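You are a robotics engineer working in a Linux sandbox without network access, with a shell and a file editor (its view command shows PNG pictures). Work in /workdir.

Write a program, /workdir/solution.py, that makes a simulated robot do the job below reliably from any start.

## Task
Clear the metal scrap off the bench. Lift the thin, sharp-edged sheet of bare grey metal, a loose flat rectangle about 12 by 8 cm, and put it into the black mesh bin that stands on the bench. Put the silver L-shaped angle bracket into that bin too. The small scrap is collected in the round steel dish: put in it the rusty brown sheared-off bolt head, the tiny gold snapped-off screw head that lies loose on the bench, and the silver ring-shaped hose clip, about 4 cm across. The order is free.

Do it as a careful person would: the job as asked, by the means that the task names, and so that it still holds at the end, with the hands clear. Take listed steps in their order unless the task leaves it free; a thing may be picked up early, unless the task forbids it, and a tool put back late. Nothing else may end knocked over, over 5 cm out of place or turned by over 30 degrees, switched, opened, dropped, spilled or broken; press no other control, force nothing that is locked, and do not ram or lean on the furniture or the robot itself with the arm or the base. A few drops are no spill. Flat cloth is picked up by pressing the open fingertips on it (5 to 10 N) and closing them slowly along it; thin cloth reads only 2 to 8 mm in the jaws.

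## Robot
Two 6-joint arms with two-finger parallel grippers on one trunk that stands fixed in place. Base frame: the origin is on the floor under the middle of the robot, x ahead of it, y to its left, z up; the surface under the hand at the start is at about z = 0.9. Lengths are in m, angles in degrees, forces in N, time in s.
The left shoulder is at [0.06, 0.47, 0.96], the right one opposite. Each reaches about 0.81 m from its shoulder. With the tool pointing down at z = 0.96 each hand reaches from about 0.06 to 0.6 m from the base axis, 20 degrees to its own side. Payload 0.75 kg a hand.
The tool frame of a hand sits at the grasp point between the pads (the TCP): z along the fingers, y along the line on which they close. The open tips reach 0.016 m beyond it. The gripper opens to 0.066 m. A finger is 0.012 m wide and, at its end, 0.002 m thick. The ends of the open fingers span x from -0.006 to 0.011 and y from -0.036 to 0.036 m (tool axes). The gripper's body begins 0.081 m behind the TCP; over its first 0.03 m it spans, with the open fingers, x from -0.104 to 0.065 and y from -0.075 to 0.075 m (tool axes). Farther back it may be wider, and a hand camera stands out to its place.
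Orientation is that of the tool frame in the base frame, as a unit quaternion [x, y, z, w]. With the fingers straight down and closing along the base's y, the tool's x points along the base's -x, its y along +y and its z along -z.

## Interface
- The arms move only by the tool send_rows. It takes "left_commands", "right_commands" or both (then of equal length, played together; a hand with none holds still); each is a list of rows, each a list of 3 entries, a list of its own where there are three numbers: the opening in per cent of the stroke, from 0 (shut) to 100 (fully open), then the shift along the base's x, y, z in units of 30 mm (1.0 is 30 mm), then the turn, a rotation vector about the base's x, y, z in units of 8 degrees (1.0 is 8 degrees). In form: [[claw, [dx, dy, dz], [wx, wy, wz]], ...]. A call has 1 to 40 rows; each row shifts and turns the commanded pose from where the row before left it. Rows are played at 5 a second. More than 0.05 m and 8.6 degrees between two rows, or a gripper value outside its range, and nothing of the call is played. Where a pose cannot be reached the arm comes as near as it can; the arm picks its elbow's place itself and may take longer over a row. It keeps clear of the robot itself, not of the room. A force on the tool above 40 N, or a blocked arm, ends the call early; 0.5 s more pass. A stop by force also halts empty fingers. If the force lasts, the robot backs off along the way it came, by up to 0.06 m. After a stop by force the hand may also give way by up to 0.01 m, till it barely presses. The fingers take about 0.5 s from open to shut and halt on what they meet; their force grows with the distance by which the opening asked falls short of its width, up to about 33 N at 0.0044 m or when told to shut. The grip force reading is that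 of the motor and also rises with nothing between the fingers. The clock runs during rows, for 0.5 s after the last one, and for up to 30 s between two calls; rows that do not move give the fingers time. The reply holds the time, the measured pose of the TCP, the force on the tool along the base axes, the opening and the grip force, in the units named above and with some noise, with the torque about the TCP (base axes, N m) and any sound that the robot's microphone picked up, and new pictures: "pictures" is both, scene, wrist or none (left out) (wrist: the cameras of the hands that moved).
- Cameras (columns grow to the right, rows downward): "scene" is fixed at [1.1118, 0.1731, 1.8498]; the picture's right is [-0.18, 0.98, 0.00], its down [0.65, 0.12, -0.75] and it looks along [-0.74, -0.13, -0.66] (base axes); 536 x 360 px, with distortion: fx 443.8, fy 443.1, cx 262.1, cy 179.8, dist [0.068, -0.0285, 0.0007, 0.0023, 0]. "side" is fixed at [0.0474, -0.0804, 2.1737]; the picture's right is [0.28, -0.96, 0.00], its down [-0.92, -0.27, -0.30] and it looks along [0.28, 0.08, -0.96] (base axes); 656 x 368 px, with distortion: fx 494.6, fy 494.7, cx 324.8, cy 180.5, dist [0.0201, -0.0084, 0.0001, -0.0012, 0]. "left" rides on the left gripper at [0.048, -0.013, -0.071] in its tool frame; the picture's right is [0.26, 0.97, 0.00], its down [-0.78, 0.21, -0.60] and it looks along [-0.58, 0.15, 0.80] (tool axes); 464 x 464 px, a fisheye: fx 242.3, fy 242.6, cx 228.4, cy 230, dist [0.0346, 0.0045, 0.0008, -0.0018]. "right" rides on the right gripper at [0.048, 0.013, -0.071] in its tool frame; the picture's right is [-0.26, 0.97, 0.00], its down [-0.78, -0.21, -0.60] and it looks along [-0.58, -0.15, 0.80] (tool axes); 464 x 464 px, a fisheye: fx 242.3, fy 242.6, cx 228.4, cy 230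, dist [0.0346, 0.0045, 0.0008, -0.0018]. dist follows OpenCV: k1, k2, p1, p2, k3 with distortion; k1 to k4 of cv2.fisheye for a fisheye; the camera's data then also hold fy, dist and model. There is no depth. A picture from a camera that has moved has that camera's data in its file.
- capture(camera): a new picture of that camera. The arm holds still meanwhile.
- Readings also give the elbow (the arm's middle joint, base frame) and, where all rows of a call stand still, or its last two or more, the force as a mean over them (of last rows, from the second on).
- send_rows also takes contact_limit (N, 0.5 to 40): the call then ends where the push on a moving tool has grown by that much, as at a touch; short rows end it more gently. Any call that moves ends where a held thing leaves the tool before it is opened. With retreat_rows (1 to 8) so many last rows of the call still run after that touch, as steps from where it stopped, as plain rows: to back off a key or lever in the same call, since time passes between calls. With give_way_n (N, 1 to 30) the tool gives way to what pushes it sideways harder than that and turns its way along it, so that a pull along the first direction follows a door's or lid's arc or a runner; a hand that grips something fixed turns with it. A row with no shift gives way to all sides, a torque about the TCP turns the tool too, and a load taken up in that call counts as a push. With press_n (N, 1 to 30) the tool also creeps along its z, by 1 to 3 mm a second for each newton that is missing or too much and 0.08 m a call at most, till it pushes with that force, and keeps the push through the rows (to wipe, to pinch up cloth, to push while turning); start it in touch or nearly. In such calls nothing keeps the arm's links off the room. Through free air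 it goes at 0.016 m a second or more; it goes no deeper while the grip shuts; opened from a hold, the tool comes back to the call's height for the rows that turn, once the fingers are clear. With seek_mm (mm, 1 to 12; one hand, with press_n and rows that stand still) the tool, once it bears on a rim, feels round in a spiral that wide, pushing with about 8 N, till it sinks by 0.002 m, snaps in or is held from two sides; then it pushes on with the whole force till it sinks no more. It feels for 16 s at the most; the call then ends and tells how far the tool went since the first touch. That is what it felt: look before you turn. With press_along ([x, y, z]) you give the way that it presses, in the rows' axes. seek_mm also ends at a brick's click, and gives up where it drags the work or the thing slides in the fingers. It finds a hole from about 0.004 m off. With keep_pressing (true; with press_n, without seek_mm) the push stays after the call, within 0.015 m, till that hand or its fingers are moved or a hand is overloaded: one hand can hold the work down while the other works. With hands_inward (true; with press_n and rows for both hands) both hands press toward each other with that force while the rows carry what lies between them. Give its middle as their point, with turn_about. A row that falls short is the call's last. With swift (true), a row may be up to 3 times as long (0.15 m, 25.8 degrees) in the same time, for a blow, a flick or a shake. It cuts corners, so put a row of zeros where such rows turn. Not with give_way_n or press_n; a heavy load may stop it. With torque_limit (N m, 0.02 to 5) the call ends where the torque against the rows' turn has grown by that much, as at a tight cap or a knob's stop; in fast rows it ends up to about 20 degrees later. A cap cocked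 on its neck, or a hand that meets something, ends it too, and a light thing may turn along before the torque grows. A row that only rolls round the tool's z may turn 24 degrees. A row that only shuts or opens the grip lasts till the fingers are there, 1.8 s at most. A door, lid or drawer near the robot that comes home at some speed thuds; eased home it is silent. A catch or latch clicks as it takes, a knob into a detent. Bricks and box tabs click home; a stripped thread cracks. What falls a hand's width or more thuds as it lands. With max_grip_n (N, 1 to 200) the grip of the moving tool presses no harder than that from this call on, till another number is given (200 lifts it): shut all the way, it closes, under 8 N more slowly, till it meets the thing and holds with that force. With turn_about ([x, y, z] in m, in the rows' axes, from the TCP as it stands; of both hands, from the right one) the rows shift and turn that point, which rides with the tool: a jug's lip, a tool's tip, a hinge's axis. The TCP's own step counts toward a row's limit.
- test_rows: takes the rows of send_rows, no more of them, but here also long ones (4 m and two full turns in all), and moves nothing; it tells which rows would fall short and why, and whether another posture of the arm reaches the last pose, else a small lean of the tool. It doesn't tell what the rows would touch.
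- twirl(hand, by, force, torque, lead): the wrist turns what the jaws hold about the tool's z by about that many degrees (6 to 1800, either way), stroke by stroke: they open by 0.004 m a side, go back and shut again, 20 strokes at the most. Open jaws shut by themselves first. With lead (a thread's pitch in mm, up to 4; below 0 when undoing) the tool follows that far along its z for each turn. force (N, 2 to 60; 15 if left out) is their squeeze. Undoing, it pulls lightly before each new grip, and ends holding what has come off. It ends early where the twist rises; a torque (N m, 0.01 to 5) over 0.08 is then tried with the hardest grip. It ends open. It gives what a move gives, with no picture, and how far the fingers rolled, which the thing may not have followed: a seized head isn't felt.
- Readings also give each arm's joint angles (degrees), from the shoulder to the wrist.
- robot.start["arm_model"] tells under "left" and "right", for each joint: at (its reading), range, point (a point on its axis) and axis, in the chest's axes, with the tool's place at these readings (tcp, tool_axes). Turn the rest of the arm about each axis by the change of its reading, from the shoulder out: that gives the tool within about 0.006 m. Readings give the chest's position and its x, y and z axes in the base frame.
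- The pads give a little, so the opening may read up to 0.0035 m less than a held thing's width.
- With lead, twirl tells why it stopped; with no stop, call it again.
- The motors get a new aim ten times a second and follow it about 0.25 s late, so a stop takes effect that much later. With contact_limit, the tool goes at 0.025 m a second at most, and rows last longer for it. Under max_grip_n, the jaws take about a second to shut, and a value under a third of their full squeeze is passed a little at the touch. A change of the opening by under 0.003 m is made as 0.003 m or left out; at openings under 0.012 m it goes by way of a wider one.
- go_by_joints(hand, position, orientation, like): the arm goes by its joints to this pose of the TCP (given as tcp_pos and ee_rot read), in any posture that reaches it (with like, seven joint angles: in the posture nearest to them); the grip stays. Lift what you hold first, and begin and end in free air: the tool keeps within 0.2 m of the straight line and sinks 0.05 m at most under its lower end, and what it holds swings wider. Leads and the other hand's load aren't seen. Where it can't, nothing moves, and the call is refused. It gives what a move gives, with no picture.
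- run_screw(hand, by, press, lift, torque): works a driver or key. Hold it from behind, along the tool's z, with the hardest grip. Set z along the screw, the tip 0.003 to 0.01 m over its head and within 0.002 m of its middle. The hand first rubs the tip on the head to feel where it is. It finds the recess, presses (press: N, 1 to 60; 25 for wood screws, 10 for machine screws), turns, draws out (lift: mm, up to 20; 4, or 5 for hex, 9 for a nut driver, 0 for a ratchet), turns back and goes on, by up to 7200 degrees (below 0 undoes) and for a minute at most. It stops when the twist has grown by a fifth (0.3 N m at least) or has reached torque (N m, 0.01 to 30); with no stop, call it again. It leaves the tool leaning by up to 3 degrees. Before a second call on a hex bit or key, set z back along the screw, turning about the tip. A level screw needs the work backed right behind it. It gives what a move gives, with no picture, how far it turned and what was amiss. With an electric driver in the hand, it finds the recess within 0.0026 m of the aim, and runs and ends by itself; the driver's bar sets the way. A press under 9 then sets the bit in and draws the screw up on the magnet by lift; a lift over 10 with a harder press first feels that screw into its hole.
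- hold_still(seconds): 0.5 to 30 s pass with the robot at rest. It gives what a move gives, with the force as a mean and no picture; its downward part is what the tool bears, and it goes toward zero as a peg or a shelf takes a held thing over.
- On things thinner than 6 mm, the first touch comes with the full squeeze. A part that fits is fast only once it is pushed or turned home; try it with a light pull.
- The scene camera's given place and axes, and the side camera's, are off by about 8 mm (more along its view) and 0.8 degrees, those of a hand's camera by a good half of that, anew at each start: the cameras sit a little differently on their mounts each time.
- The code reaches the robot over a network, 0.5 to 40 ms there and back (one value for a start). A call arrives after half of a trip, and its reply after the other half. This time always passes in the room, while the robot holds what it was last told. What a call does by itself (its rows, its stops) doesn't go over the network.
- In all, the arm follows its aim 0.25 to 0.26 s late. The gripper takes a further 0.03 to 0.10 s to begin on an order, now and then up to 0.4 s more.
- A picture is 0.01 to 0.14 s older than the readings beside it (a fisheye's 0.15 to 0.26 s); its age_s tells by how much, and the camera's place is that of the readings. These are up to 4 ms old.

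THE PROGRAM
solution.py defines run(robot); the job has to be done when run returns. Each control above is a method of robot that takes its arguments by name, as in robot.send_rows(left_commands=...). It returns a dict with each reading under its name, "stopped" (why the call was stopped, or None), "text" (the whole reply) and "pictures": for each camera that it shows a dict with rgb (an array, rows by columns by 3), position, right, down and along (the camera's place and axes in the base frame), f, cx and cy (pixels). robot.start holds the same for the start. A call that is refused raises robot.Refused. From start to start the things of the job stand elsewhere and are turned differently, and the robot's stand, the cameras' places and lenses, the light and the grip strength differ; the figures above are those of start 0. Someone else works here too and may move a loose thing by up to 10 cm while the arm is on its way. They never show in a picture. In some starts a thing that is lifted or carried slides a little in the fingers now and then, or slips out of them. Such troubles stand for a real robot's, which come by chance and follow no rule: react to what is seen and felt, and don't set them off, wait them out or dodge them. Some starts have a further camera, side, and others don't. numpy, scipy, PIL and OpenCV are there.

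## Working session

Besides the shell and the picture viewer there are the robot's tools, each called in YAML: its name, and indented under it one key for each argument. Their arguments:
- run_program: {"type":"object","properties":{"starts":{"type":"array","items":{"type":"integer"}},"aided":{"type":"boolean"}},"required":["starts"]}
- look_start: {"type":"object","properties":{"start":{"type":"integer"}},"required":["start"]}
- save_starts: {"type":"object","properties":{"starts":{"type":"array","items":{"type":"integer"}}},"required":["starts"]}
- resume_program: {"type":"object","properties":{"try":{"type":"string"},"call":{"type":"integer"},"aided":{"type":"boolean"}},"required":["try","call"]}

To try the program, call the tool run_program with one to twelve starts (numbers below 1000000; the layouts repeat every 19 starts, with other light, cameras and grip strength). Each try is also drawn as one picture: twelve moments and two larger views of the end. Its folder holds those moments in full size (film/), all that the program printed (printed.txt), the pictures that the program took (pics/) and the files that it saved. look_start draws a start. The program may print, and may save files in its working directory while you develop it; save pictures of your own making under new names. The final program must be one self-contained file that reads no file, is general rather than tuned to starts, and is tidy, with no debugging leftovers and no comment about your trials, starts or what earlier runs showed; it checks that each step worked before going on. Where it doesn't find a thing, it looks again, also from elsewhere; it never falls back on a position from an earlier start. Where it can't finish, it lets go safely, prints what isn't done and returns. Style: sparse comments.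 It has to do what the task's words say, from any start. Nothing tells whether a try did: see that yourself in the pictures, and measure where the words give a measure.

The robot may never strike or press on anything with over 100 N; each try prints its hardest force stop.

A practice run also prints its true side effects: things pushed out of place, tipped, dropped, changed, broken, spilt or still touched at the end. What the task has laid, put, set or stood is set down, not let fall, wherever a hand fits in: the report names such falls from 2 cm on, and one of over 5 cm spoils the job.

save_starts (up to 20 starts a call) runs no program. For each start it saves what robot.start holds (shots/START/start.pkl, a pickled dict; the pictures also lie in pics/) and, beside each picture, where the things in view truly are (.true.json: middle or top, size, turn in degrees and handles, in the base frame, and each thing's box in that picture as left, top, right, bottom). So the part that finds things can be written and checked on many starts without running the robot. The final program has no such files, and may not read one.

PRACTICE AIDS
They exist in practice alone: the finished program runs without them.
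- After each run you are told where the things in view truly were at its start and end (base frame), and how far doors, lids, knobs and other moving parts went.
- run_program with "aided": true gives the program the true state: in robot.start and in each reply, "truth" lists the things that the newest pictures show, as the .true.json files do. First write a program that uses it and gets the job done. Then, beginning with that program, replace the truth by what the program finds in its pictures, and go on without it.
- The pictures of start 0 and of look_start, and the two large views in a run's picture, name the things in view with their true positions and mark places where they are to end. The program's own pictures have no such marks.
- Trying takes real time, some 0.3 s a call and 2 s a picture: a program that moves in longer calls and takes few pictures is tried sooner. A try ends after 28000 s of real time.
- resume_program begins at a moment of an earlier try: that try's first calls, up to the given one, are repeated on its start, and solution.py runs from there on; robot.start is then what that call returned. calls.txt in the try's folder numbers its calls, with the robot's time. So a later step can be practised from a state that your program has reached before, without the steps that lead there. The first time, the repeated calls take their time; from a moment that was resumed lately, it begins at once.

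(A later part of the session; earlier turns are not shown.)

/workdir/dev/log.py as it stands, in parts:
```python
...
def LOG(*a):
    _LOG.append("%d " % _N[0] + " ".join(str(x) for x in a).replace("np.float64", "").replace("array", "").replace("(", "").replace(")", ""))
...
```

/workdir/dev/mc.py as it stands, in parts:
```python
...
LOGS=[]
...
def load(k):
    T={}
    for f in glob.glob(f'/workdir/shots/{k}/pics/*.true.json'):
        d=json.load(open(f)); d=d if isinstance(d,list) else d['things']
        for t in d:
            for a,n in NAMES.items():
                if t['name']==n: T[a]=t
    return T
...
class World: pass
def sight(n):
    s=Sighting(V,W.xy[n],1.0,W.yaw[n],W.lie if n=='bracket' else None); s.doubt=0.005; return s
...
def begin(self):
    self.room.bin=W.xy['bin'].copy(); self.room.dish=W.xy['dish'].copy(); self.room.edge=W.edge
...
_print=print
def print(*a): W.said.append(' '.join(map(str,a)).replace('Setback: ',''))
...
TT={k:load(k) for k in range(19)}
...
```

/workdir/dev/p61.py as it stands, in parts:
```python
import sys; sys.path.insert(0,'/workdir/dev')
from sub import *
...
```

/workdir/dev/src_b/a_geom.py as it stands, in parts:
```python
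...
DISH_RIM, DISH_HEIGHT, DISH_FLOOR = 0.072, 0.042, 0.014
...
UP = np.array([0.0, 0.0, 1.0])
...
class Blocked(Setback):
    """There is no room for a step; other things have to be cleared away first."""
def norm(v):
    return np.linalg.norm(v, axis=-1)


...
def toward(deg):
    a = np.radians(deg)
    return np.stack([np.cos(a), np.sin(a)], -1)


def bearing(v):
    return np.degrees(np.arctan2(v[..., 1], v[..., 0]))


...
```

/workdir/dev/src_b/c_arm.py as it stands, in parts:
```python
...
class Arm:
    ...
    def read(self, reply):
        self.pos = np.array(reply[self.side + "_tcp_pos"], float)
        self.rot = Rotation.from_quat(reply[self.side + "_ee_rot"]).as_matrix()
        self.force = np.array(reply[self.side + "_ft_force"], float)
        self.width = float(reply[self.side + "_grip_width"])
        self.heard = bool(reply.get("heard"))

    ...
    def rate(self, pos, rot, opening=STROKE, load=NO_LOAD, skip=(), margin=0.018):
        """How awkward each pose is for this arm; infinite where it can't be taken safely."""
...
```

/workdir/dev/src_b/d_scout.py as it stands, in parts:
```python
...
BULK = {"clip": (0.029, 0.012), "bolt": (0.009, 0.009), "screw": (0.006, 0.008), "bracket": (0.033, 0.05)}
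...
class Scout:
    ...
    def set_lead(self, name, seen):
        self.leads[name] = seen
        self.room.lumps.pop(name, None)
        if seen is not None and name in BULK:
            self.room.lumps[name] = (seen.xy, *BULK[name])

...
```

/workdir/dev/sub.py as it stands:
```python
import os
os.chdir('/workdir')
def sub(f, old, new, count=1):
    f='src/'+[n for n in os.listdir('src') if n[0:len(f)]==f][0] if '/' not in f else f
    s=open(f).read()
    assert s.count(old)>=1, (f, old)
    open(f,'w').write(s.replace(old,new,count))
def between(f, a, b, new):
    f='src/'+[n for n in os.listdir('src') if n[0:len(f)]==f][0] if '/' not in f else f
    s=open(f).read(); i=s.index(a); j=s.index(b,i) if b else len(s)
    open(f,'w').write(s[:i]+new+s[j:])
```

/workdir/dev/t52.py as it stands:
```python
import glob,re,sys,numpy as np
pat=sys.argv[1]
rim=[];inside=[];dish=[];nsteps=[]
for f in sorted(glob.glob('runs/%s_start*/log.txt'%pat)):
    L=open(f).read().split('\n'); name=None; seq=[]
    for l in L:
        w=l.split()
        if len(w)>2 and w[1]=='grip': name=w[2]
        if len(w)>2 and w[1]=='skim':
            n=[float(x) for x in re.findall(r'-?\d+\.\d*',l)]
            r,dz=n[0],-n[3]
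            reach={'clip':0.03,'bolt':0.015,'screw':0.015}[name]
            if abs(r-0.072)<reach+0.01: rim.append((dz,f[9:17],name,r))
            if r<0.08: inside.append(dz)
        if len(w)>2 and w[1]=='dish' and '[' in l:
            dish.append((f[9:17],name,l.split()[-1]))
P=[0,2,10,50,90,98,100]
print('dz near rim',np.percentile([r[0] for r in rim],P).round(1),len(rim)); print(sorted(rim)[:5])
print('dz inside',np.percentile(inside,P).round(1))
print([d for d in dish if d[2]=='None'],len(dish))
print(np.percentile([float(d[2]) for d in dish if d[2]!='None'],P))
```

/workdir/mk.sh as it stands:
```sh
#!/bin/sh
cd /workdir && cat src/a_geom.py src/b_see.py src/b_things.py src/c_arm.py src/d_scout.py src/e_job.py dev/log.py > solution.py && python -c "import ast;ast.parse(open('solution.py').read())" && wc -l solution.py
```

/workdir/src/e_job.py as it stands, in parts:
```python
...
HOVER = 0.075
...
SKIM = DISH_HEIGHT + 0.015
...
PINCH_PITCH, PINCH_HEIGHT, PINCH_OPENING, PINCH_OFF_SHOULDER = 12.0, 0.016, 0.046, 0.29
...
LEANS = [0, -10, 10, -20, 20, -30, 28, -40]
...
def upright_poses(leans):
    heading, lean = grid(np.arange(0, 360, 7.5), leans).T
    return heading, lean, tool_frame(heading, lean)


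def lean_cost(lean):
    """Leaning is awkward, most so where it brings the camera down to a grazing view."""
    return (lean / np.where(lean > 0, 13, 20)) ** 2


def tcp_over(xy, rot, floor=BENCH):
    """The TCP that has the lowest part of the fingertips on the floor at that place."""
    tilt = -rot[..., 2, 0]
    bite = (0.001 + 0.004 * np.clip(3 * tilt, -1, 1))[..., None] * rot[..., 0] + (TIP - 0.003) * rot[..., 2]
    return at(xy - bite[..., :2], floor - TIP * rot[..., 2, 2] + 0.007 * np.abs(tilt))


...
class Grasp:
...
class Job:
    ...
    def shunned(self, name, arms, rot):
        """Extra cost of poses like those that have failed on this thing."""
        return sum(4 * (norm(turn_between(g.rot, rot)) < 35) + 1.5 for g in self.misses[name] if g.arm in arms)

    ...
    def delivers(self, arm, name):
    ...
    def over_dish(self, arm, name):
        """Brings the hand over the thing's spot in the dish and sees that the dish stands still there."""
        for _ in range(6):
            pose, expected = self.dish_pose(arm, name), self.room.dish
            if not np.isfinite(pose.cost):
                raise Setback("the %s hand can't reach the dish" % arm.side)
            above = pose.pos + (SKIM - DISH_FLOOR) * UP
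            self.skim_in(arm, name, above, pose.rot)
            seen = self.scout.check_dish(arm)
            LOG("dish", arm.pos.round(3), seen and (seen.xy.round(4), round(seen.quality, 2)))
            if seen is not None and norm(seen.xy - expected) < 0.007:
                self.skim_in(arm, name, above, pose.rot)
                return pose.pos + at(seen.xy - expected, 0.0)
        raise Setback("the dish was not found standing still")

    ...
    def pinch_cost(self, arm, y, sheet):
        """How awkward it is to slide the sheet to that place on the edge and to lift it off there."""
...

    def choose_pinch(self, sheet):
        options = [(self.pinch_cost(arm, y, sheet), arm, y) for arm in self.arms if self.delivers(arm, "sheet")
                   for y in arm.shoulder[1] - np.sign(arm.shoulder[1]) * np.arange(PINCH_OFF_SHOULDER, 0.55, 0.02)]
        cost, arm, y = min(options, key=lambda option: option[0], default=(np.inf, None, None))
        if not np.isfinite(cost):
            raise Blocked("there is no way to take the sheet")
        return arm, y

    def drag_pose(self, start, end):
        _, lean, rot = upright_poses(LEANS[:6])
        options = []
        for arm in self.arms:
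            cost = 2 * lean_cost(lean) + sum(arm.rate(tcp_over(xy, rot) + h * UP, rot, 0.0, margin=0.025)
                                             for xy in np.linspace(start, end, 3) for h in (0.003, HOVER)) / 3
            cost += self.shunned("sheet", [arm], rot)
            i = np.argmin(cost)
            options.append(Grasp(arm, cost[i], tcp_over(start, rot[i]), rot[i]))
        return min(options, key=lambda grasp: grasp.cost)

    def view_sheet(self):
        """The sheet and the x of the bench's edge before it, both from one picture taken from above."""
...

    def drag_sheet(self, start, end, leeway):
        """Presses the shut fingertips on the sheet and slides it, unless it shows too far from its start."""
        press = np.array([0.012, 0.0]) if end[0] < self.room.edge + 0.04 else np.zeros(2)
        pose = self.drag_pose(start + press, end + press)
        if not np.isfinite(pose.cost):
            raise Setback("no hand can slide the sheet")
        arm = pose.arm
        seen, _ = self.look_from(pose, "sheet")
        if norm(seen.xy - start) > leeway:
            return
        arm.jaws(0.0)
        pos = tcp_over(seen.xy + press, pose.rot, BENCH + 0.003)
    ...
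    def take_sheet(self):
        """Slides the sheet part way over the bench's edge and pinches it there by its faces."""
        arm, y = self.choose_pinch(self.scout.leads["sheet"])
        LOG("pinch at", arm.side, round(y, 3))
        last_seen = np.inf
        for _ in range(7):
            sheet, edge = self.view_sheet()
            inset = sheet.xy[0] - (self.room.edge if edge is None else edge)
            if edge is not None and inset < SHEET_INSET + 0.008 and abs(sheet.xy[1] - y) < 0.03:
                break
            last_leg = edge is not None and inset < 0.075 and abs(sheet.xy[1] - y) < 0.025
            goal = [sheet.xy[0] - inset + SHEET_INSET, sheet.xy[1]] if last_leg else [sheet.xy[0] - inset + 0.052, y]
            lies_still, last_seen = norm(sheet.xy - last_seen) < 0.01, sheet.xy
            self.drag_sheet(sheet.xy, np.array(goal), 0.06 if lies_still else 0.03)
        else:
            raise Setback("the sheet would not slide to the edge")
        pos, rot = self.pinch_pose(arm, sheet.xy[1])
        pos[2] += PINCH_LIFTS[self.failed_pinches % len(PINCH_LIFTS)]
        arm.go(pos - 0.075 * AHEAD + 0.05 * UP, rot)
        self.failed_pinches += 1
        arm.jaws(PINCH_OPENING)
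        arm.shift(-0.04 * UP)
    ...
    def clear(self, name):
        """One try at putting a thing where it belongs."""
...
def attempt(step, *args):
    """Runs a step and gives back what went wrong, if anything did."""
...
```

```bash
cd /workdir && cat > dev/t53.py <<'E'
import glob,re,sys
for f in sorted(glob.glob('runs/%s_start*/log.txt'%sys.argv[1])):
    L=open(f).read().split('\n'); name=None; seq=[]
    def flush():
        if seq and (min(s[1] for s in seq if s[1] is not None)<-7 or sys.argv[2:] and sys.argv[2] in f): print(f[9:17],name,' '.join('|%s|'%s[0] if s[1] is None else '%d:%+d'%(s[0]*1e3,s[1]) for s in seq))
        seq.clear()
    for l in L:
        w=l.split()
        if len(w)>2 and w[1]=='grip': flush(); name=w[2]
        if len(w)>2 and w[1]=='skim':
            n=[float(x) for x in re.findall(r'-?\d+\.\d*',l)]; seq.append((n[0],-n[3]))
        if len(w)>2 and w[1]=='gate':
            n=[float(x) for x in re.findall(r'-?\d+\.\d*',l)]; seq.append(('gate %.2f,%.2f z%+d dish %.3f,%.3f'%(n[0],n[1],(n[5]-n[2])*1e3,n[6],n[7]),None))
        if len(w)>2 and w[1]=='dish' and '[' in l: seq.append(('look '+l.split(']',1)[1],None))
    flush()
E
python dev/t53.py 033 530; python dev/t52.py 033; grep -v " feel \| skim " runs/033_start530/log.txt | cut -c1-150 | head -70
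```

```text
start529 bolt |gate 0.42,0.25 z+22 dish 0.541,0.180| 137:+3 116:-4 91:+0 67:+0 40:+0 29:+0 |look  [0.536, 0.185], 0.9| 22:+0 29:-16 31:-1 |look  [0.537, 0.183], 0.82| 33:+0
start530 clip |gate 0.37,0.33 z+23 dish 0.532,0.326| 158:+3 137:-5 112:+1 88:-1 63:+0 39:-1 17:+0 19:-1 |look  [0.561, 0.336], 0.98| 16:+0 14:+0 |look  [0.559, 0.337], 1.0| 15:+0
start530 bolt |gate 0.49,0.46 z+9 dish 0.559,0.337| 142:+0 121:+6 96:+4 74:+0 51:+0 33:+0 31:+0 |look  [0.56 , 0.335], 0.88| 32:+0
start530 screw |gate 0.43,0.30 z+20 dish 0.560,0.335| 136:+4 114:-4 89:+0 66:-1 44:+0 28:+0 |look  [0.557, 0.334], 0.77| |gate 0.44,0.40 z+15 dish 0.557,0.334| 139:+2 119:+3 94:+0 70:+0 46:+0 25:+0 21:+0 27:+0
start532 bolt |gate 0.34,0.11 z+7 dish 0.486,0.114| 141:+2 119:+10 95:+0 70:+0 47:+0 30:+0 |look  [0.479, 0.112], 0.86| 26:+0 29:-8 31:-4 |look  [0.477, 0.111], 0.77| 30:-3
start540 screw |gate 0.41,0.17 z+20 dish 0.450,0.307| 138:+5 114:-18 90:+1 65:+1 41:+0 30:+0 |look  [0.449, 0.306], 0.81| 28:+0
start564 clip |gate 0.44,0.09 z+18 dish 0.523,0.233| 161:+2 139:-9 114:-7 89:-2 66:+4 41:+4 21:+2 18:+4 |look  [0.529, 0.23 ], 0.96| 13:+5
dz near rim [-4.4 -2.8 -1.4 -0.   3.7  9.1 12.3] 92
[(-4.4, 'start540', 'clip', 0.087), (-3.5, 'start500', 'screw', 0.089), (-2.7, 'start564', 'clip', 0.089), (-2.5, 'start534', 'screw', 0.064), (-2.1, 'start564', 'bolt', 0.092)]
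dz inside [-16.8  -3.4  -1.1  -0.2   2.6   7.9  12.3]
[] 43
[0.73   0.73   0.77   0.9    0.978  0.9916 1.    ]
0 wood [0.144 0.236 5.07 ]
0 wood [0.147 0.237 5.013]
0 wood [0.158 0.279 4.949]
0 wood [0.191 0.289 4.895]
3 search right [ 0.39 -0.2   1.07] {'bolt': [0.494, 0.428], 0.95, 'sheet': [ 0.43 , -0.157], 1.0}
7 search left [0.32 0.2  1.07] {'clip': [0.321, 0.226], 0.77, 'bolt': [0.494, 0.428], 0.95, 'screw': [0.364, 0.139], 0.74, 'sheet': [ 0.43 , -0.157], 
10 search left [0.39 0.4  1.07] {'clip': [0.321, 0.226], 0.77, 'bolt': [0.496, 0.436], 0.92, 'screw': [0.364, 0.139], 0.74, 'bracket': [0.335, 0.204],
14 search right [ 0.39 -0.5   1.07] {'clip': [0.321, 0.226], 0.77, 'bolt': [0.496, 0.436], 0.92, 'screw': [0.364, 0.139], 0.74, 'bracket': [0.335, 0.2
17 search right [ 0.39 -0.1   1.07] {'clip': [0.321, 0.226], 0.77, 'bolt': [0.496, 0.436], 0.92, 'screw': [0.364, 0.139], 0.74, 'bracket': [0.335, 0.2
21 search left [0.47 0.5  1.07] {'clip': [0.321, 0.226], 0.77, 'bolt': [0.496, 0.436], 0.92, 'screw': [0.364, 0.139], 0.74, 'bracket': [0.335, 0.204],
25 search right [ 0.47 -0.4   1.07] {'clip': [0.321, 0.226], 0.77, 'bolt': [0.496, 0.436], 0.92, 'screw': [0.364, 0.139], 0.74, 'bracket': [ 0.532, -0
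25 hover clip left 2.7 [0.322 0.226 0.917] 10.0 -15.0 0
29 steady clip [0.3254, 0.2243], 0.71, 330, None
31 steady clip [0.3258, 0.2242], 0.73, 330, None
32 check bin [0.565, 0.121], 0.87 {'bin': [0.56543629, 0.1218806 ]} [0.567 0.11 ]
36 aim clip [0.3244 0.2235 0.9547] None
38 aim clip [0.3242 0.2236 0.9547] None
38 
38 PRINT Setback: the clip is no longer under the hand.
42 hover clip left 5.6 [0.325 0.224 0.916] 0.0 165.0 0
45 steady clip [0.3983, 0.1909], 0.87, 320, None
47 steady clip [0.3982, 0.1909], 0.86, 320, None
48 check bin [0.565, 0.122], 0.87 {'bin': [0.56543629, 0.1218806 ]} [0.567 0.11 ]
48 hover clip left 8.3 [0.393 0.193 0.917] 40.0 158.0 0
51 steady clip [0.4058, 0.1977], 0.77, 335, None
53 steady clip [0.4058, 0.1977], 0.79, 335, None
54 check bin [0.565, 0.122], 0.87 {'bin': [0.56543629, 0.1218806 ]} [0.567 0.11 ]
58 aim clip [0.3982 0.1994 0.9648] [0.4082, 0.1983], 0.79, 335
61 aim clip [0.4027 0.2013 0.9379] [0.4107, 0.1988], 0.78, 335
74 aim clip [0.4054 0.1997 0.9116] [0.4145, 0.198 ], 0.84, 335
74 miss [ 2.3 -1.9  1.9]
75 gentle 0.0414 [-0.5 -2.8  6.6]
76 grip clip 0.041 [ 0.2 -3.3  6.1]
80 gate [0.371 0.326 0.974] [0.368 0.326 0.997] [0.532 0.326]
90 dish [0.545 0.34  0.973] [0.561, 0.336], 0.98
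94 dish [0.57  0.347 0.975] [0.559, 0.337], 1.0
111 in dish clip [0.008, 0.01 ], 0.52
111 hover bolt left 1.0 [0.497 0.436 0.916] 0.0 -45.0 0
114 steady bolt [0.506 , 0.4423], 0.83, 0, None
116 steady bolt [0.506 , 0.4423], 0.81, 0, None
117 check bin [0.564, 0.124], 0.87 {'bin': [0.56543629, 0.1218806 ]} [0.567 0.11 ]
121 aim bolt [0.5074 0.44   0.9622] [0.5072, 0.443 ], 0.79, 0
124 aim bolt [0.5075 0.4421 0.938 ] [0.508 , 0.4448], 0.78, 0
135 aim bolt [0.5089 0.4441 0.9169] [0.508 , 0.4455], 0.71, 0
135 miss [ 0.7  0.4 -0. ]
136 gentle 0.0123 [-10.7  -1.2   3.2]
137 grip bolt 0.0118 [ 1.5 -1.7  8.3]
140 gate [0.489 0.459 0.974] [0.49  0.458 0.983] [0.559 0.337]
149 dish [0.528 0.335 0.973] [0.56 , 0.335], 0.88
167 in dish bolt [-0.033, -0.004], 0.76
167 hover screw left 4.4 [0.36  0.137 0.917] 30.0 -158.0 0
171 steady screw [0.3702, 0.1418], 0.79, 0, None
173 steady screw [0.3699, 0.142 ], 0.79, 0, None
174 check bin [0.565, 0.122], 0.87 {'bin': [0.56543629, 0.1218806 ]} [0.567 0.11 ]
178 aim screw [0.3644 0.1392 0.9631] [0.3733, 0.1414], 0.73, 0
181 aim screw [0.3706 0.1405 0.938 ] [0.3749, 0.1404], 0.68, 0
194 aim screw [0.3709 0.139  0.9136] [0.3754, 0.1406], 0.61, 0
194 miss [0.8 0.2 0.4]
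195 gentle 0.0087 [-3.9  6.7  5.3]
196 grip screw 0.0087 [-3.9  4.3  5.8]
200 gate [0.427 0.299 0.974] [0.424 0.298 0.994] [0.56  0.335]
212 dish [0.503 0.394 1.035] [0.557, 0.334], 0.77
213 gate [0.437 0.403 0.974] [0.44  0.402 0.989] [0.557 0.334]
238 in dish screw [-0.012, -0.035], 1.0
238 hover bracket right 0.7 [ 0.518 -0.341  0.932] 0.0 -38.0 0
242 steady bracket [ 0.5246, -0.3204], 0.89, 46, 'flat'
244 steady bracket [ 0.5246, -0.3205], 0.91, 46, 'flat'
245 check bin [0.565, 0.123], 0.87 {'bin': [0.56502778, 0.12238987]} [0.566 0.11 ]
249 aim bracket [ 0.5073 -0.3386  0.9649] [ 0.5228, -0.3242], 0.83, 44
254 gentle 0.0023 [-6.  -1.3  0.5]
```

```bash
cd /workdir && grep -v " feel \| skim \| drag " runs/033_start545/log.txt | cut -c1-200 | tail -52
```

```text
273 release [ 0.003  0.004 -0.009] [0.045 0.384 0.304]
274 SOUND heard thud
277 pinch at right -0.18
280 steady sheet [ 0.4291, -0.3658], 1.0, 89, None
282 steady sheet [ 0.4291, -0.3658], 1.0, 88, None
282 sheet right [ 0.4291 -0.3658] 0.2982 1.0 0.2971
285 steady sheet [ 0.4268, -0.3668], 1.0, 90, None
287 steady sheet [ 0.427 , -0.3666], 1.0, 90, None
302 under 1.0 1.0
310 eased [-0.6  1. ] [ 2.6  2.8 15.6]
316 steady sheet [ 0.3486, -0.1803], 1.0, 89, None
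318 steady sheet [ 0.3486, -0.1803], 1.0, 89, None
318 sheet right [ 0.3486 -0.1803] 0.2946 1.0 0.2971
321 steady sheet [ 0.3483, -0.1795], 1.0, 90, None
323 steady sheet [ 0.3483, -0.1791], 1.0, 90, None
338 under 1.0 1.0
343 eased [-1.5  0.2] [-8.4 -8.   8. ]
349 steady sheet [ 0.3116, -0.1791], 1.0, 89, None
351 steady sheet [ 0.3116, -0.1791], 1.0, 89, None
351 sheet right [ 0.3116 -0.1791] 0.2956 0.65 0.2966
381 gentle 0.0028 [0.1 2.9 0.4]
382 grip sheet 0.0028 [ 1.2  2.6 -0.2]
388 check bin [ 0.587, -0.153], 0.88 {'bin': [ 0.58704393, -0.1533313 ], 'dish': [0.543, 0.233]} [ 0.572 -0.156]
389 TEXT time_s: 494.0
left_tcp_pos: [0.3008, 0.4706, 1.1588]
left_ee_rot: [-0.001, 1.0, 0.0, -0.003]
left_ft_force: [-0.1, -0.5, 0.5]
left_wrist_torque: [-0.01, -0.02, 0.01]
left_grip_width: 0.0656
left_grasp_force: 0.1
left_joint angles: [-0.2, -19.1, 0.0, 90.6, 0.0, 109.0, -0.2]
left_elbow: [0.0179, 0.4699, 1.2629]
right_tcp_pos: [0.346, -0.1306, 1.0316]
right_ee_rot: [-0.476, 0.761, -0.261, 0.355]
right_ft_force: [-0.9, -2.7, -0.5]
right_wrist_torque: [0.04, -0.06, 0.08]
right_grip_width: 0.0
right_grasp_force: 25.3
right_joint angles: [69.9, 6.0, 0.0, 103.1, -56.2, 66.2, 28.0]
right_elbow: [0.091, -0.3851, 1.2519]
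right joints allow a turn about the tool's z of: [140.0, -200.0]
chest position: [-0.0001, -0.0001, 0.9601]
chest axes: [[1.0, 0.0, 0.0], [0.0, 1.0, 0.0], [0.0, 0.0, 1.0]]
stopped in row 12 right hand: the held thing left the tool; the commanded pose is now the measured one [ 0.48330499 -0.14037227  1.34031248] [ 0.346  -0.1306  1.0316]
389 
389 PRINT Setback: the right arm did not get there stopped in row 12 right hand: the held thing left the tool; the commanded pose is now the measured one.
393 search right [ 0.32 -0.1   1.07] {'sheet': [ 0.415, -0.137], 1.0}
393 
393 PRINT Setback: there is no way to take the sheet.
393 
393 PRINT Setback: there is no way to take the sheet.
394 PRINT Not done: sheet
```

View /workdir/runs/033_start545/film.png

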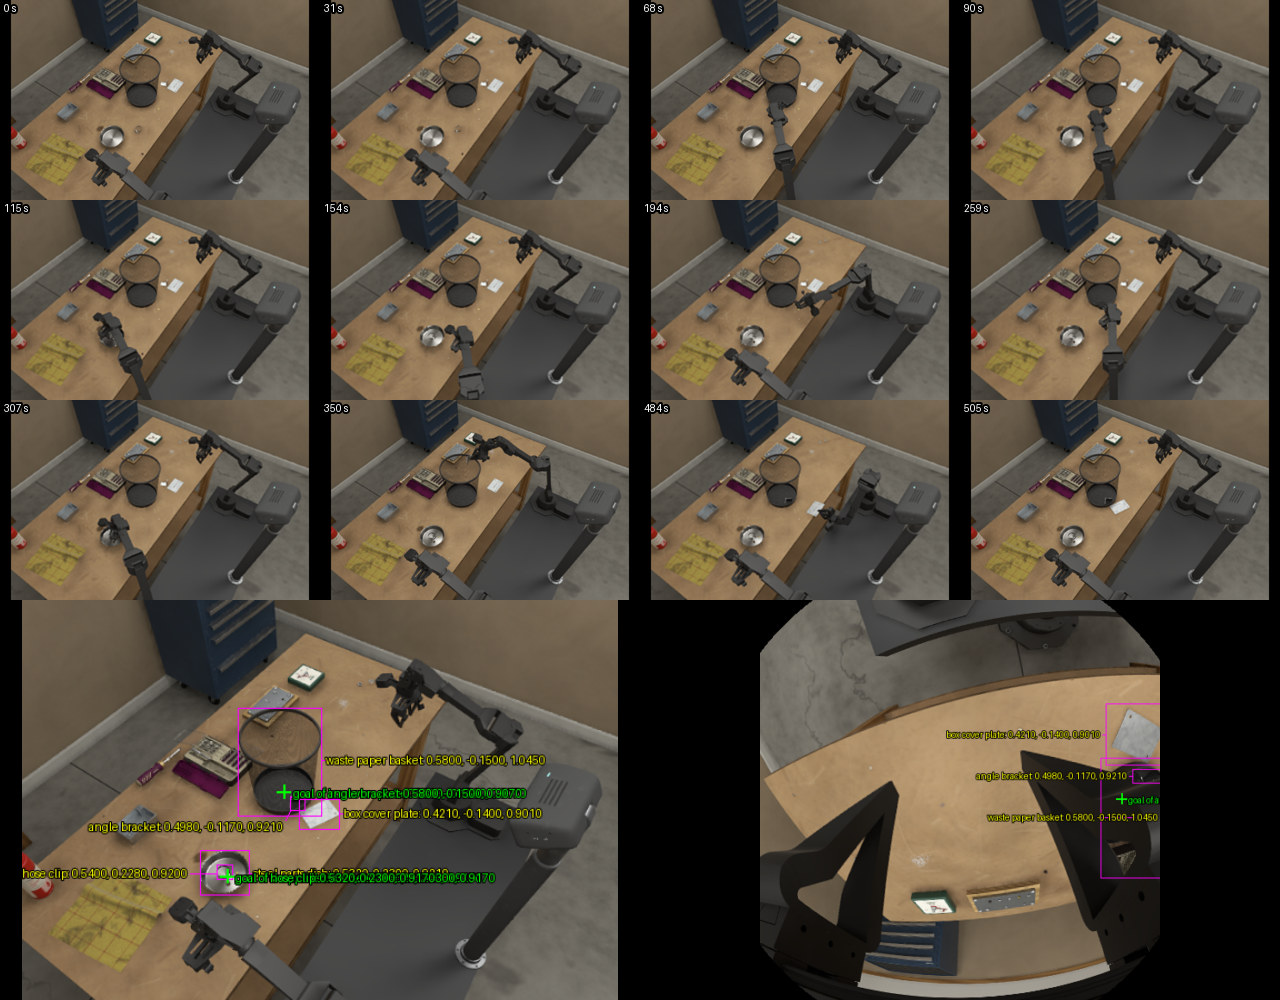

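```bash
cd /workdir && ls runs/033_start530/pics/*.png | xargs -n1 basename | head -40 | tr '\n' ' '; grep " skim " runs/033_start530/log.txt | head -12; python - <<'E'
from PIL import Image, ImageDraw
import glob,os
fs=sorted(glob.glob('/workdir/runs/033_start530/pics/*.png'))
sc=[f for f in fs if 'scene' in f][:5]
hd=[f for f in fs if 'left' in f and 55<int(os.path.basename(f)[:3])<113]
W=464
im=Image.new('RGB',(4*W,3*W))
for i,f in enumerate((sc+hd)[:12]):
    p=Image.open(f).convert('RGB'); p.thumbnail((W,W))
    ImageDraw.Draw(p).text((5,5),os.path.basename(f),fill=(255,255,0))
    im.paste(p,((i%4)*W,(i//4)*W))
im.save('/workdir/pics/a.png')
E
```

```text
000_left.png 000_right.png 000_scene.png 000_side.png 004_right.png 009_left.png 013_left.png 018_right.png 022_right.png 027_left.png 032_right.png 037_left.png 040_left.png 041_scene.png 045_left.png 047_left.png 056_left.png 058_left.png 059_scene.png 062_left.png 064_left.png 065_scene.png 069_left.png 073_left.png 088_left.png 107_left.png 111_left.png 131_left.png 134_left.png 136_left.png 137_scene.png 141_left.png 144_left.png 156_left.png 172_left.png 192_left.png 197_left.png 199_left.png 200_scene.png 204_left.png 81 skim 0.158 [171.1  14.7  -3.4] [ 1.9 -0.9  6.8]
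82 skim 0.137 [150.   12.1   5.3] [-14.8   4.4  -4.3]
83 skim 0.112 [125.2  10.4  -1.1] [-15.    3.6  -4.6]
84 skim 0.088 [101.4   9.2   1. ] [-17.2   3.4  -5.7]
85 skim 0.063 [75.4  5.8  0.5] [-18.6   3.   -4.7]
86 skim 0.039 [51.2  6.3  1. ] [-22.1   3.5  -4.9]
87 skim 0.017 [25.7  2.5 -0.2] [-22.2   4.2  -6.3]
88 skim 0.019 [ 0.2 -0.4  1.4] [-24.4   3.6  -6.1]
91 skim 0.016 [28.8  7.9  0.8] [-25.9   5.2  -6.8]
92 skim 0.014 [ 4.2  2.8 -0.8] [-28.1   3.6  -7.5]
94 skim 0.015 [ 4.1  2.7 -0.9] [-24.4   3.9  -6.2]
141 skim 0.142 [  40.9 -124.2   -0.2] [20.2  0.3  3.2]xargs: basename: terminated by signal 13
```

View /workdir/pics/a.png

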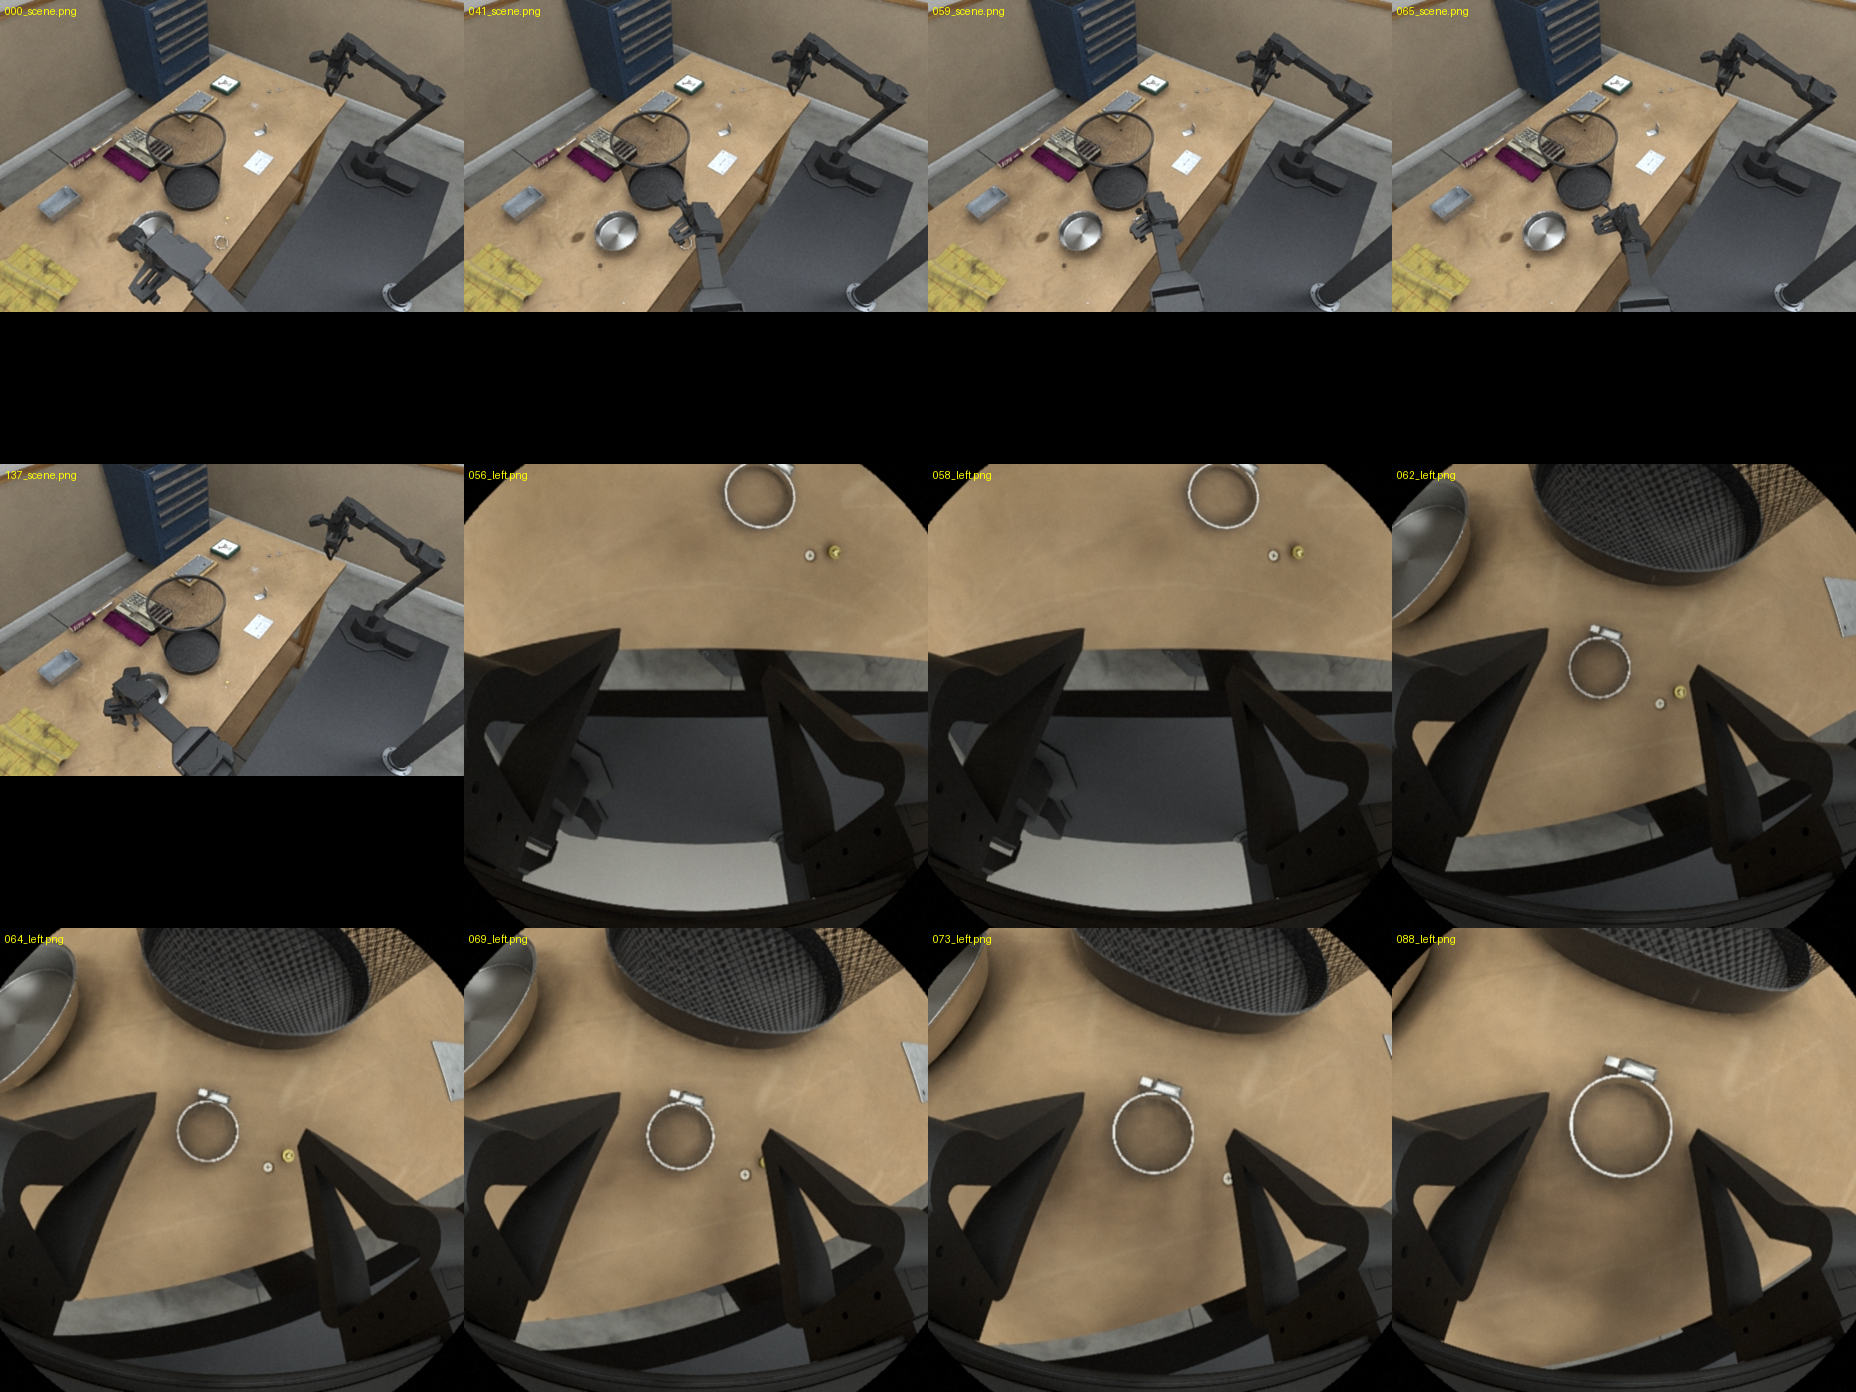

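```bash
cd /workdir && python - <<'E'
from PIL import Image, ImageDraw
import glob,os,json,numpy as np
W=464
im=Image.new('RGB',(3*W,W))
for i,n in enumerate(['107_left','111_left','131_left']):
    f='/workdir/runs/033_start530/pics/%s.png'%n
    p=Image.open(f).convert('RGB'); im.paste(p,(i*W,0))
    d=json.load(open(f[:-3]+'json')); 
    R=np.array([d['right'],d['down'],d['along']]).T
    T=np.array([[0.26,0.97,0],[-0.78,0.21,-0.6],[-0.58,0.15,0.8]]).T
    rot=R@np.linalg.inv(T); print(n,rot[:,2].round(2),np.degrees(np.arcsin(-rot[2,0])).round())
im.save('/workdir/pics/a.png')
E
```

```text
107_left [-0.1  -0.14 -0.99] -10.0
111_left [-0.12 -0.13 -0.98] -10.0
131_left [-0.12 -0.12 -0.99] -10.0
```

View /workdir/pics/a.png

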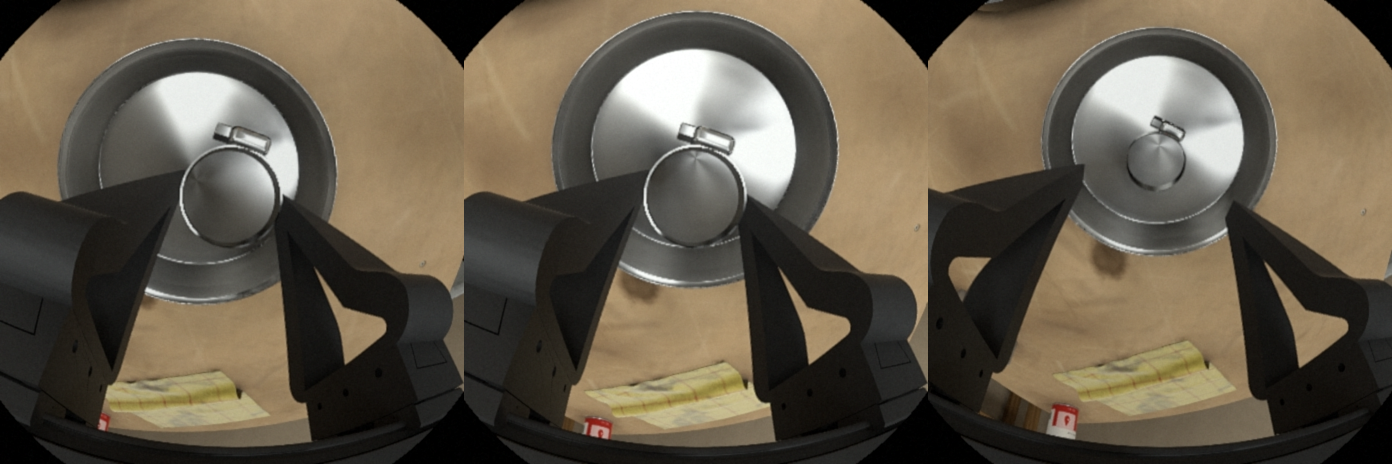

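```bash
cd /workdir && python - <<'E'
import sys; sys.path.insert(0,'/workdir/dev')
from sub import *
sub('e', "            above = pose.pos + (SKIM - DISH_FLOOR) * UP\n",
"            hang = BULK[name][0] * norm(pose.rot[:2] @ arm.taken_at[1][2])\n            above = pose.pos + (SKIM - DISH_FLOOR + hang) * UP\n")
E
cat > dev/t54.py <<'E'
import sys; sys.path.insert(0,'/workdir/dev')
exec(open('/workdir/dev/mc.py').read().split("if __name__")[0])
def setup(k):
    global W
    W=World(); T=TT[k]; LOGS.clear()
    W.xy={n:np.array(T[n]['centre'][:2]) for n in T}; W.edge=T['sheet']['centre'][0]-0.13
    W.yaw={n:90 for n in T}; W.lie='flat'
    W.held=None; W.gap=(1,None); W.over=(-99,None); W.said=[]; W.rows=0; W.doing='sheet'
    W.xy['bin']=W.xy['bin']+[-0.008,0]
    job=Job(r); job.scout.begin(); return job
for k in map(int,sys.argv[1].split(',')):
    job=setup(k); b=W.xy['bin'].copy(); e=W.edge
    _print('L',k,'bin',b,'edge',e)
    for rad in (0.15,0.17,0.19,0.22):
        row=''
        for ang in range(120,301,15):
            job=setup(k); p=b+rad*toward(ang); W.xy['sheet']=p; W.yaw['sheet']=ang+90
            if p[0]<e+0.01 or norm(p-W.xy['dish'])<0.115: row+='   .  '; continue
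            job.scout.set_lead('sheet',sight('sheet'))
            with np.errstate(invalid='ignore'):
                if os.environ.get('FULL'):
                    for _ in range(4):
                        s=attempt(job.clear,'sheet')
                        if s: attempt(job.recover,'sheet')
                        if 'sheet' in job.done or isinstance(s,Blocked): break
                    row+=' %5s'%('%d'%(W.gap[0]*1e3) if 'sheet' in job.done else 'X')
                    if 'sheet' not in job.done and os.environ.get('V'): _print(p,W.said,[l for l in LOGS if 'CRASH' in l])
                else:
                    try: arm,y=job.choose_pinch(job.scout.leads['sheet']); row+=' %5s'%arm.side[0]
                    except Blocked: row+='     X'
        _print(rad,row,flush=True)
E
(timeout 570 python dev/t54.py 13,3 > /tmp/a.txt & timeout 570 python dev/t54.py 0,16 > /tmp/b.txt; wait); echo "    " $(seq 120 15 300); cat /tmp/a.txt /tmp/b.txt
```

```text
     120 135 150 165 180 195 210 225 240 255 270 285 300
L 13 bin [ 0.572 -0.15 ] edge 0.3
0.15      X     X     X     X     X     X     X     X     X     X     X     X     X
0.17      r     r     r     r     r     r     r     r     r     X     X     X     X
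0.19      r     r     r     r     r     r     r     r     r     r     X     X     X
0.22      r     r     r     r     r     r     r     r     r     r     X     X     X
L 3 bin [0.5   0.127] edge 0.25
0.15      X     X     X     X     X     X     X     X     X     X     X     X     X
0.17      l     l     l     l     l     l     l     l     l     l     l     X     X
0.19      l     l     l     l     l     l     l     l     l     l     l     l     X
0.22      l     l     l     l     l     l     l     l     l     l     l     l     X
L 0 bin [ 0.509 -0.136] edge 0.25
0.15      X     X     X     X     X     X     X     X     X     X     X     X     X
0.17      r     r     r     r     r     r     r     r     r     X     X     X     X
0.19    .       r     r     r     r     r     r     r     r     r     X     X     X
0.22    .       r     r     r     r     r     r     r     r     r     X     X     X
L 16 bin [ 0.598 -0.248] edge 0.3
0.15      X     X     X     X     X     X     X     X     X     X     X     X     X
0.17      r     r     r     r     r     r     r     r     r     X     X     X     X
0.19      r     r     r     r     r     r     r     r     r     X     X     X     X
0.22      r     r     r     r     r     r     r     r     r     X     X     X     X
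```

```bash
cd /workdir && cat > dev/p62.py <<'E'
import sys; sys.path.insert(0,'/workdir/dev')
from sub import *
between('e', "    def choose_pinch(self, sheet):", "    def drag_pose(self, start, end):", '''    def choose_pinch(self):
        """The hand and the place on the edge; a sheet that lies too close to the bin is drawn out first."""
        arms = [arm for arm in self.arms if self.delivers(arm, "sheet")]
        for _ in range(5):
            sheet = self.scout.leads["sheet"]
            options = [(self.pinch_cost(arm, y, sheet), arm, y) for arm in arms
                       for y in arm.shoulder[1] - np.sign(arm.shoulder[1]) * np.arange(PINCH_OFF_SHOULDER, 0.55, 0.02)]
            cost, arm, y = min(options, key=lambda option: option[0], default=(np.inf, None, None))
            if np.isfinite(cost):
                return arm, y
            away = toward(bearing(sheet.xy - self.room.bin))
            goal = np.maximum(sheet.xy + 0.035 * away - [0.04, 0], [self.room.edge + 0.06, -np.inf])
            LOG("draw out", sheet.xy.round(3), goal.round(3))
            if not arms or goal[0] > sheet.xy[0] - 0.01 or norm(sheet.xy - self.room.bin) > 0.3:
                break
            self.drag_sheet(sheet.xy, goal, 0.025 * away, 0.02)
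        raise Blocked("there is no way to take the sheet")

''')
sub('e', '''    def drag_sheet(self, start, end, leeway):
        """Presses the shut fingertips on the sheet and slides it, unless it shows too far from its start."""
        press = np.array([0.012, 0.0]) if end[0] < self.room.edge + 0.04 else np.zeros(2)
''', '''    def drag_sheet(self, start, end, press, leeway):
        """Presses the shut fingertips that far off the sheet's middle and slides it, if it still lies at its start."""
''')
sub('e', 'arm, y = self.choose_pinch(self.scout.leads["sheet"])', 'arm, y = self.choose_pinch()')
sub('e', "self.drag_sheet(sheet.xy, np.array(goal), 0.06 if lies_still else 0.03)", "self.drag_sheet(sheet.xy, np.array(goal), [0.012 if last_leg else 0, 0], 0.06 if lies_still else 0.03)")
E
python dev/p62.py && ./mk.sh && (FULL=1 V=1 timeout 570 python dev/t54.py 13,3 > /tmp/a.txt & FULL=1 V=1 timeout 570 python dev/t54.py 0,16 > /tmp/b.txt; wait); echo "    " $(seq 120 15 300); cat /tmp/a.txt /tmp/b.txt | cut -c1-250
```

```text
1774 solution.py
     120 135 150 165 180 195 210 225 240 255 270 285 300
L 13 bin [ 0.572 -0.15 ] edge 0.3
[ 0.647 -0.28 ] ['no hand can slide the sheet.', 'no hand can slide the sheet.', 'no hand can slide the sheet.', 'no hand can slide the sheet.'] []
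0.15     30    29    31    27    27    27    27    27    29    26    26    28     X
0.17     22    25    26    22    22    22    22    20    26    26    26    28    26
0.19     31    38    28    30    29    29    38    33    29    26    26    28    29
0.22     38    38    38    33    30    38    38    33    29    26    26    28    29
L 3 bin [0.5   0.127] edge 0.25
[ 0.575 -0.003] ['no hand can slide the sheet.', 'no hand can slide the sheet.', 'no hand can slide the sheet.', 'no hand can slide the sheet.'] []
0.15     30    27    22    22    27    27    31    30    27    30    28    27     X
[ 0.585 -0.02 ] ['no hand can slide the sheet.', 'no hand can slide the sheet.', 'no hand can slide the sheet.', 'no hand can slide the sheet.'] []
0.17     26    22    22    21    26    26    26    26    22    26    26    34     X
[ 0.595 -0.038] ['no hand can slide the sheet.', 'no hand can slide the sheet.', 'no hand can slide the sheet.', 'no hand can slide the sheet.'] []
0.19     33    33    22    23    27    29    28    31    30    30    34    34     X
[ 0.61  -0.064] ['no hand can slide the sheet.', 'no hand can slide the sheet.', 'no hand can slide the sheet.', 'no hand can slide the sheet.'] []
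0.22     33    33    22    23    33    38    35    39    41    35    34    34     X
L 0 bin [ 0.509 -0.136] edge 0.25
0.15     27    28    31    27    27    27    27    26    30    30    30    15    31
0.17     19    26    26    26    25    22    22    22    26    31    34    15    36
0.19    .      31    29    28    27    31    27    26    31    31    34    15    37
0.22    .      39    35    38    33    31    27    26    31    31    34    15    37
L 16 bin [ 0.598 -0.248] edge 0.3
[ 0.673 -0.378] ['no hand can slide the sheet.', 'no hand can slide the sheet.', 'no hand can slide the sheet.', 'no hand can slide the sheet.'] []
0.15     26    31    27    27    27    27    27    27    30    30    31    19     X
[ 0.683 -0.395] ['no hand can slide the sheet.', 'no hand can slide the sheet.', 'no hand can slide the sheet.', 'no hand can slide the sheet.'] []
0.17     25    26    22    22    22    22    22    23    -2    36    28    20     X
[ 0.693 -0.413] ['no hand can slide the sheet.', 'no hand can slide the sheet.', 'no hand can slide the sheet.', 'no hand can slide the sheet.'] []
0.19     38    28    31    29    30    31    33    32    30    28    24    21     X
[ 0.708 -0.439] ['no hand can slide the sheet.', 'no hand can slide the sheet.', 'no hand can slide the sheet.', 'no hand can slide the sheet.'] []
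0.22     38    38    38    38    33    33    33    32    28    35    24    15     X
```

```bash
cd /workdir && python - <<'E'
import sys; sys.path.insert(0,'/workdir/dev')
from sub import *
between('e', "    def drag_pose(self, start, end):", "    def view_sheet(self):", '''    def drag_pose(self, start, end):
        _, lean, rot = upright_poses(LEANS[:6])
        options = []
        for arm in self.arms:
            cost = 2 * lean_cost(lean) + sum(arm.rate(tcp_over(xy, rot) + h * UP, rot, 0.0, margin=0.025)
                                             for xy in np.linspace(start, end, 5) for h in (0.003, HOVER)) / 5
            cost += self.shunned("sheet", [arm], rot)
            i = np.argmin(cost)
            options.append(Grasp(arm, cost[i], tcp_over(start, rot[i]), rot[i]))
        return min(options, key=lambda grasp: grasp.cost)

''')
E
./mk.sh; sed -i 's/range(120,301,15)/range(120,286,15)/' dev/t54.py; time (FULL=1 V=1 timeout 570 python dev/t54.py 13,3 > /tmp/a.txt & FULL=1 V=1 timeout 570 python dev/t54.py 0,16 > /tmp/b.txt; wait); echo "    " $(seq 120 15 300); cat /tmp/a.txt /tmp/b.txt | cut -c1-250
```

```text
1774 solution.py
     120 135 150 165 180 195 210 225 240 255 270 285 300
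L 13 bin [ 0.572 -0.15 ] edge 0.3
0.15     30    29    31    27    27    27    27    27    27    26    26    28
0.17     22    25    26    22    22    22    22    20    29    26    26    28
0.19     31    38    28    30    29    29    38    33    29    26    26    28
0.22     38    38    38    33    30    38    38    33    29    26    26    28
L 3 bin [0.5   0.127] edge 0.25
0.15     30    27    22    22    27    27    31    30    27    30    29    27
0.17     33    22    22    21    26    26    26    26    25    25    26    34
0.19     33    33    22    23    30    30    28    31    30    29    34    34
0.22     33    33    22    23    33    38    35    39    41    35    34    34
L 0 bin [ 0.509 -0.136] edge 0.25
0.15     27    28    31    27    27    27    27    26    27    30    30    15
0.17     19    26    26    26    25    22    22    22    31    31    34    15
0.19    .      30    29    28    27    31    27    26    31    31    34    15
0.22    .      39    35    38    33    31    27    26    31    31    34    15
L 16 bin [ 0.598 -0.248] edge 0.3
0.15     26    31    27    27    27    27    27    27    27    30    31    29
0.17     25    26    22    22    22    22    22    32    33    35    33    38
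0.19     38    28    31    29    30    31    33    32    30    38    31    38
0.22     38    38    38    38    33    33    33    32    38    35    31    30
real	3m3.841s
user	5m41.727s
sys	0m5.953s
```

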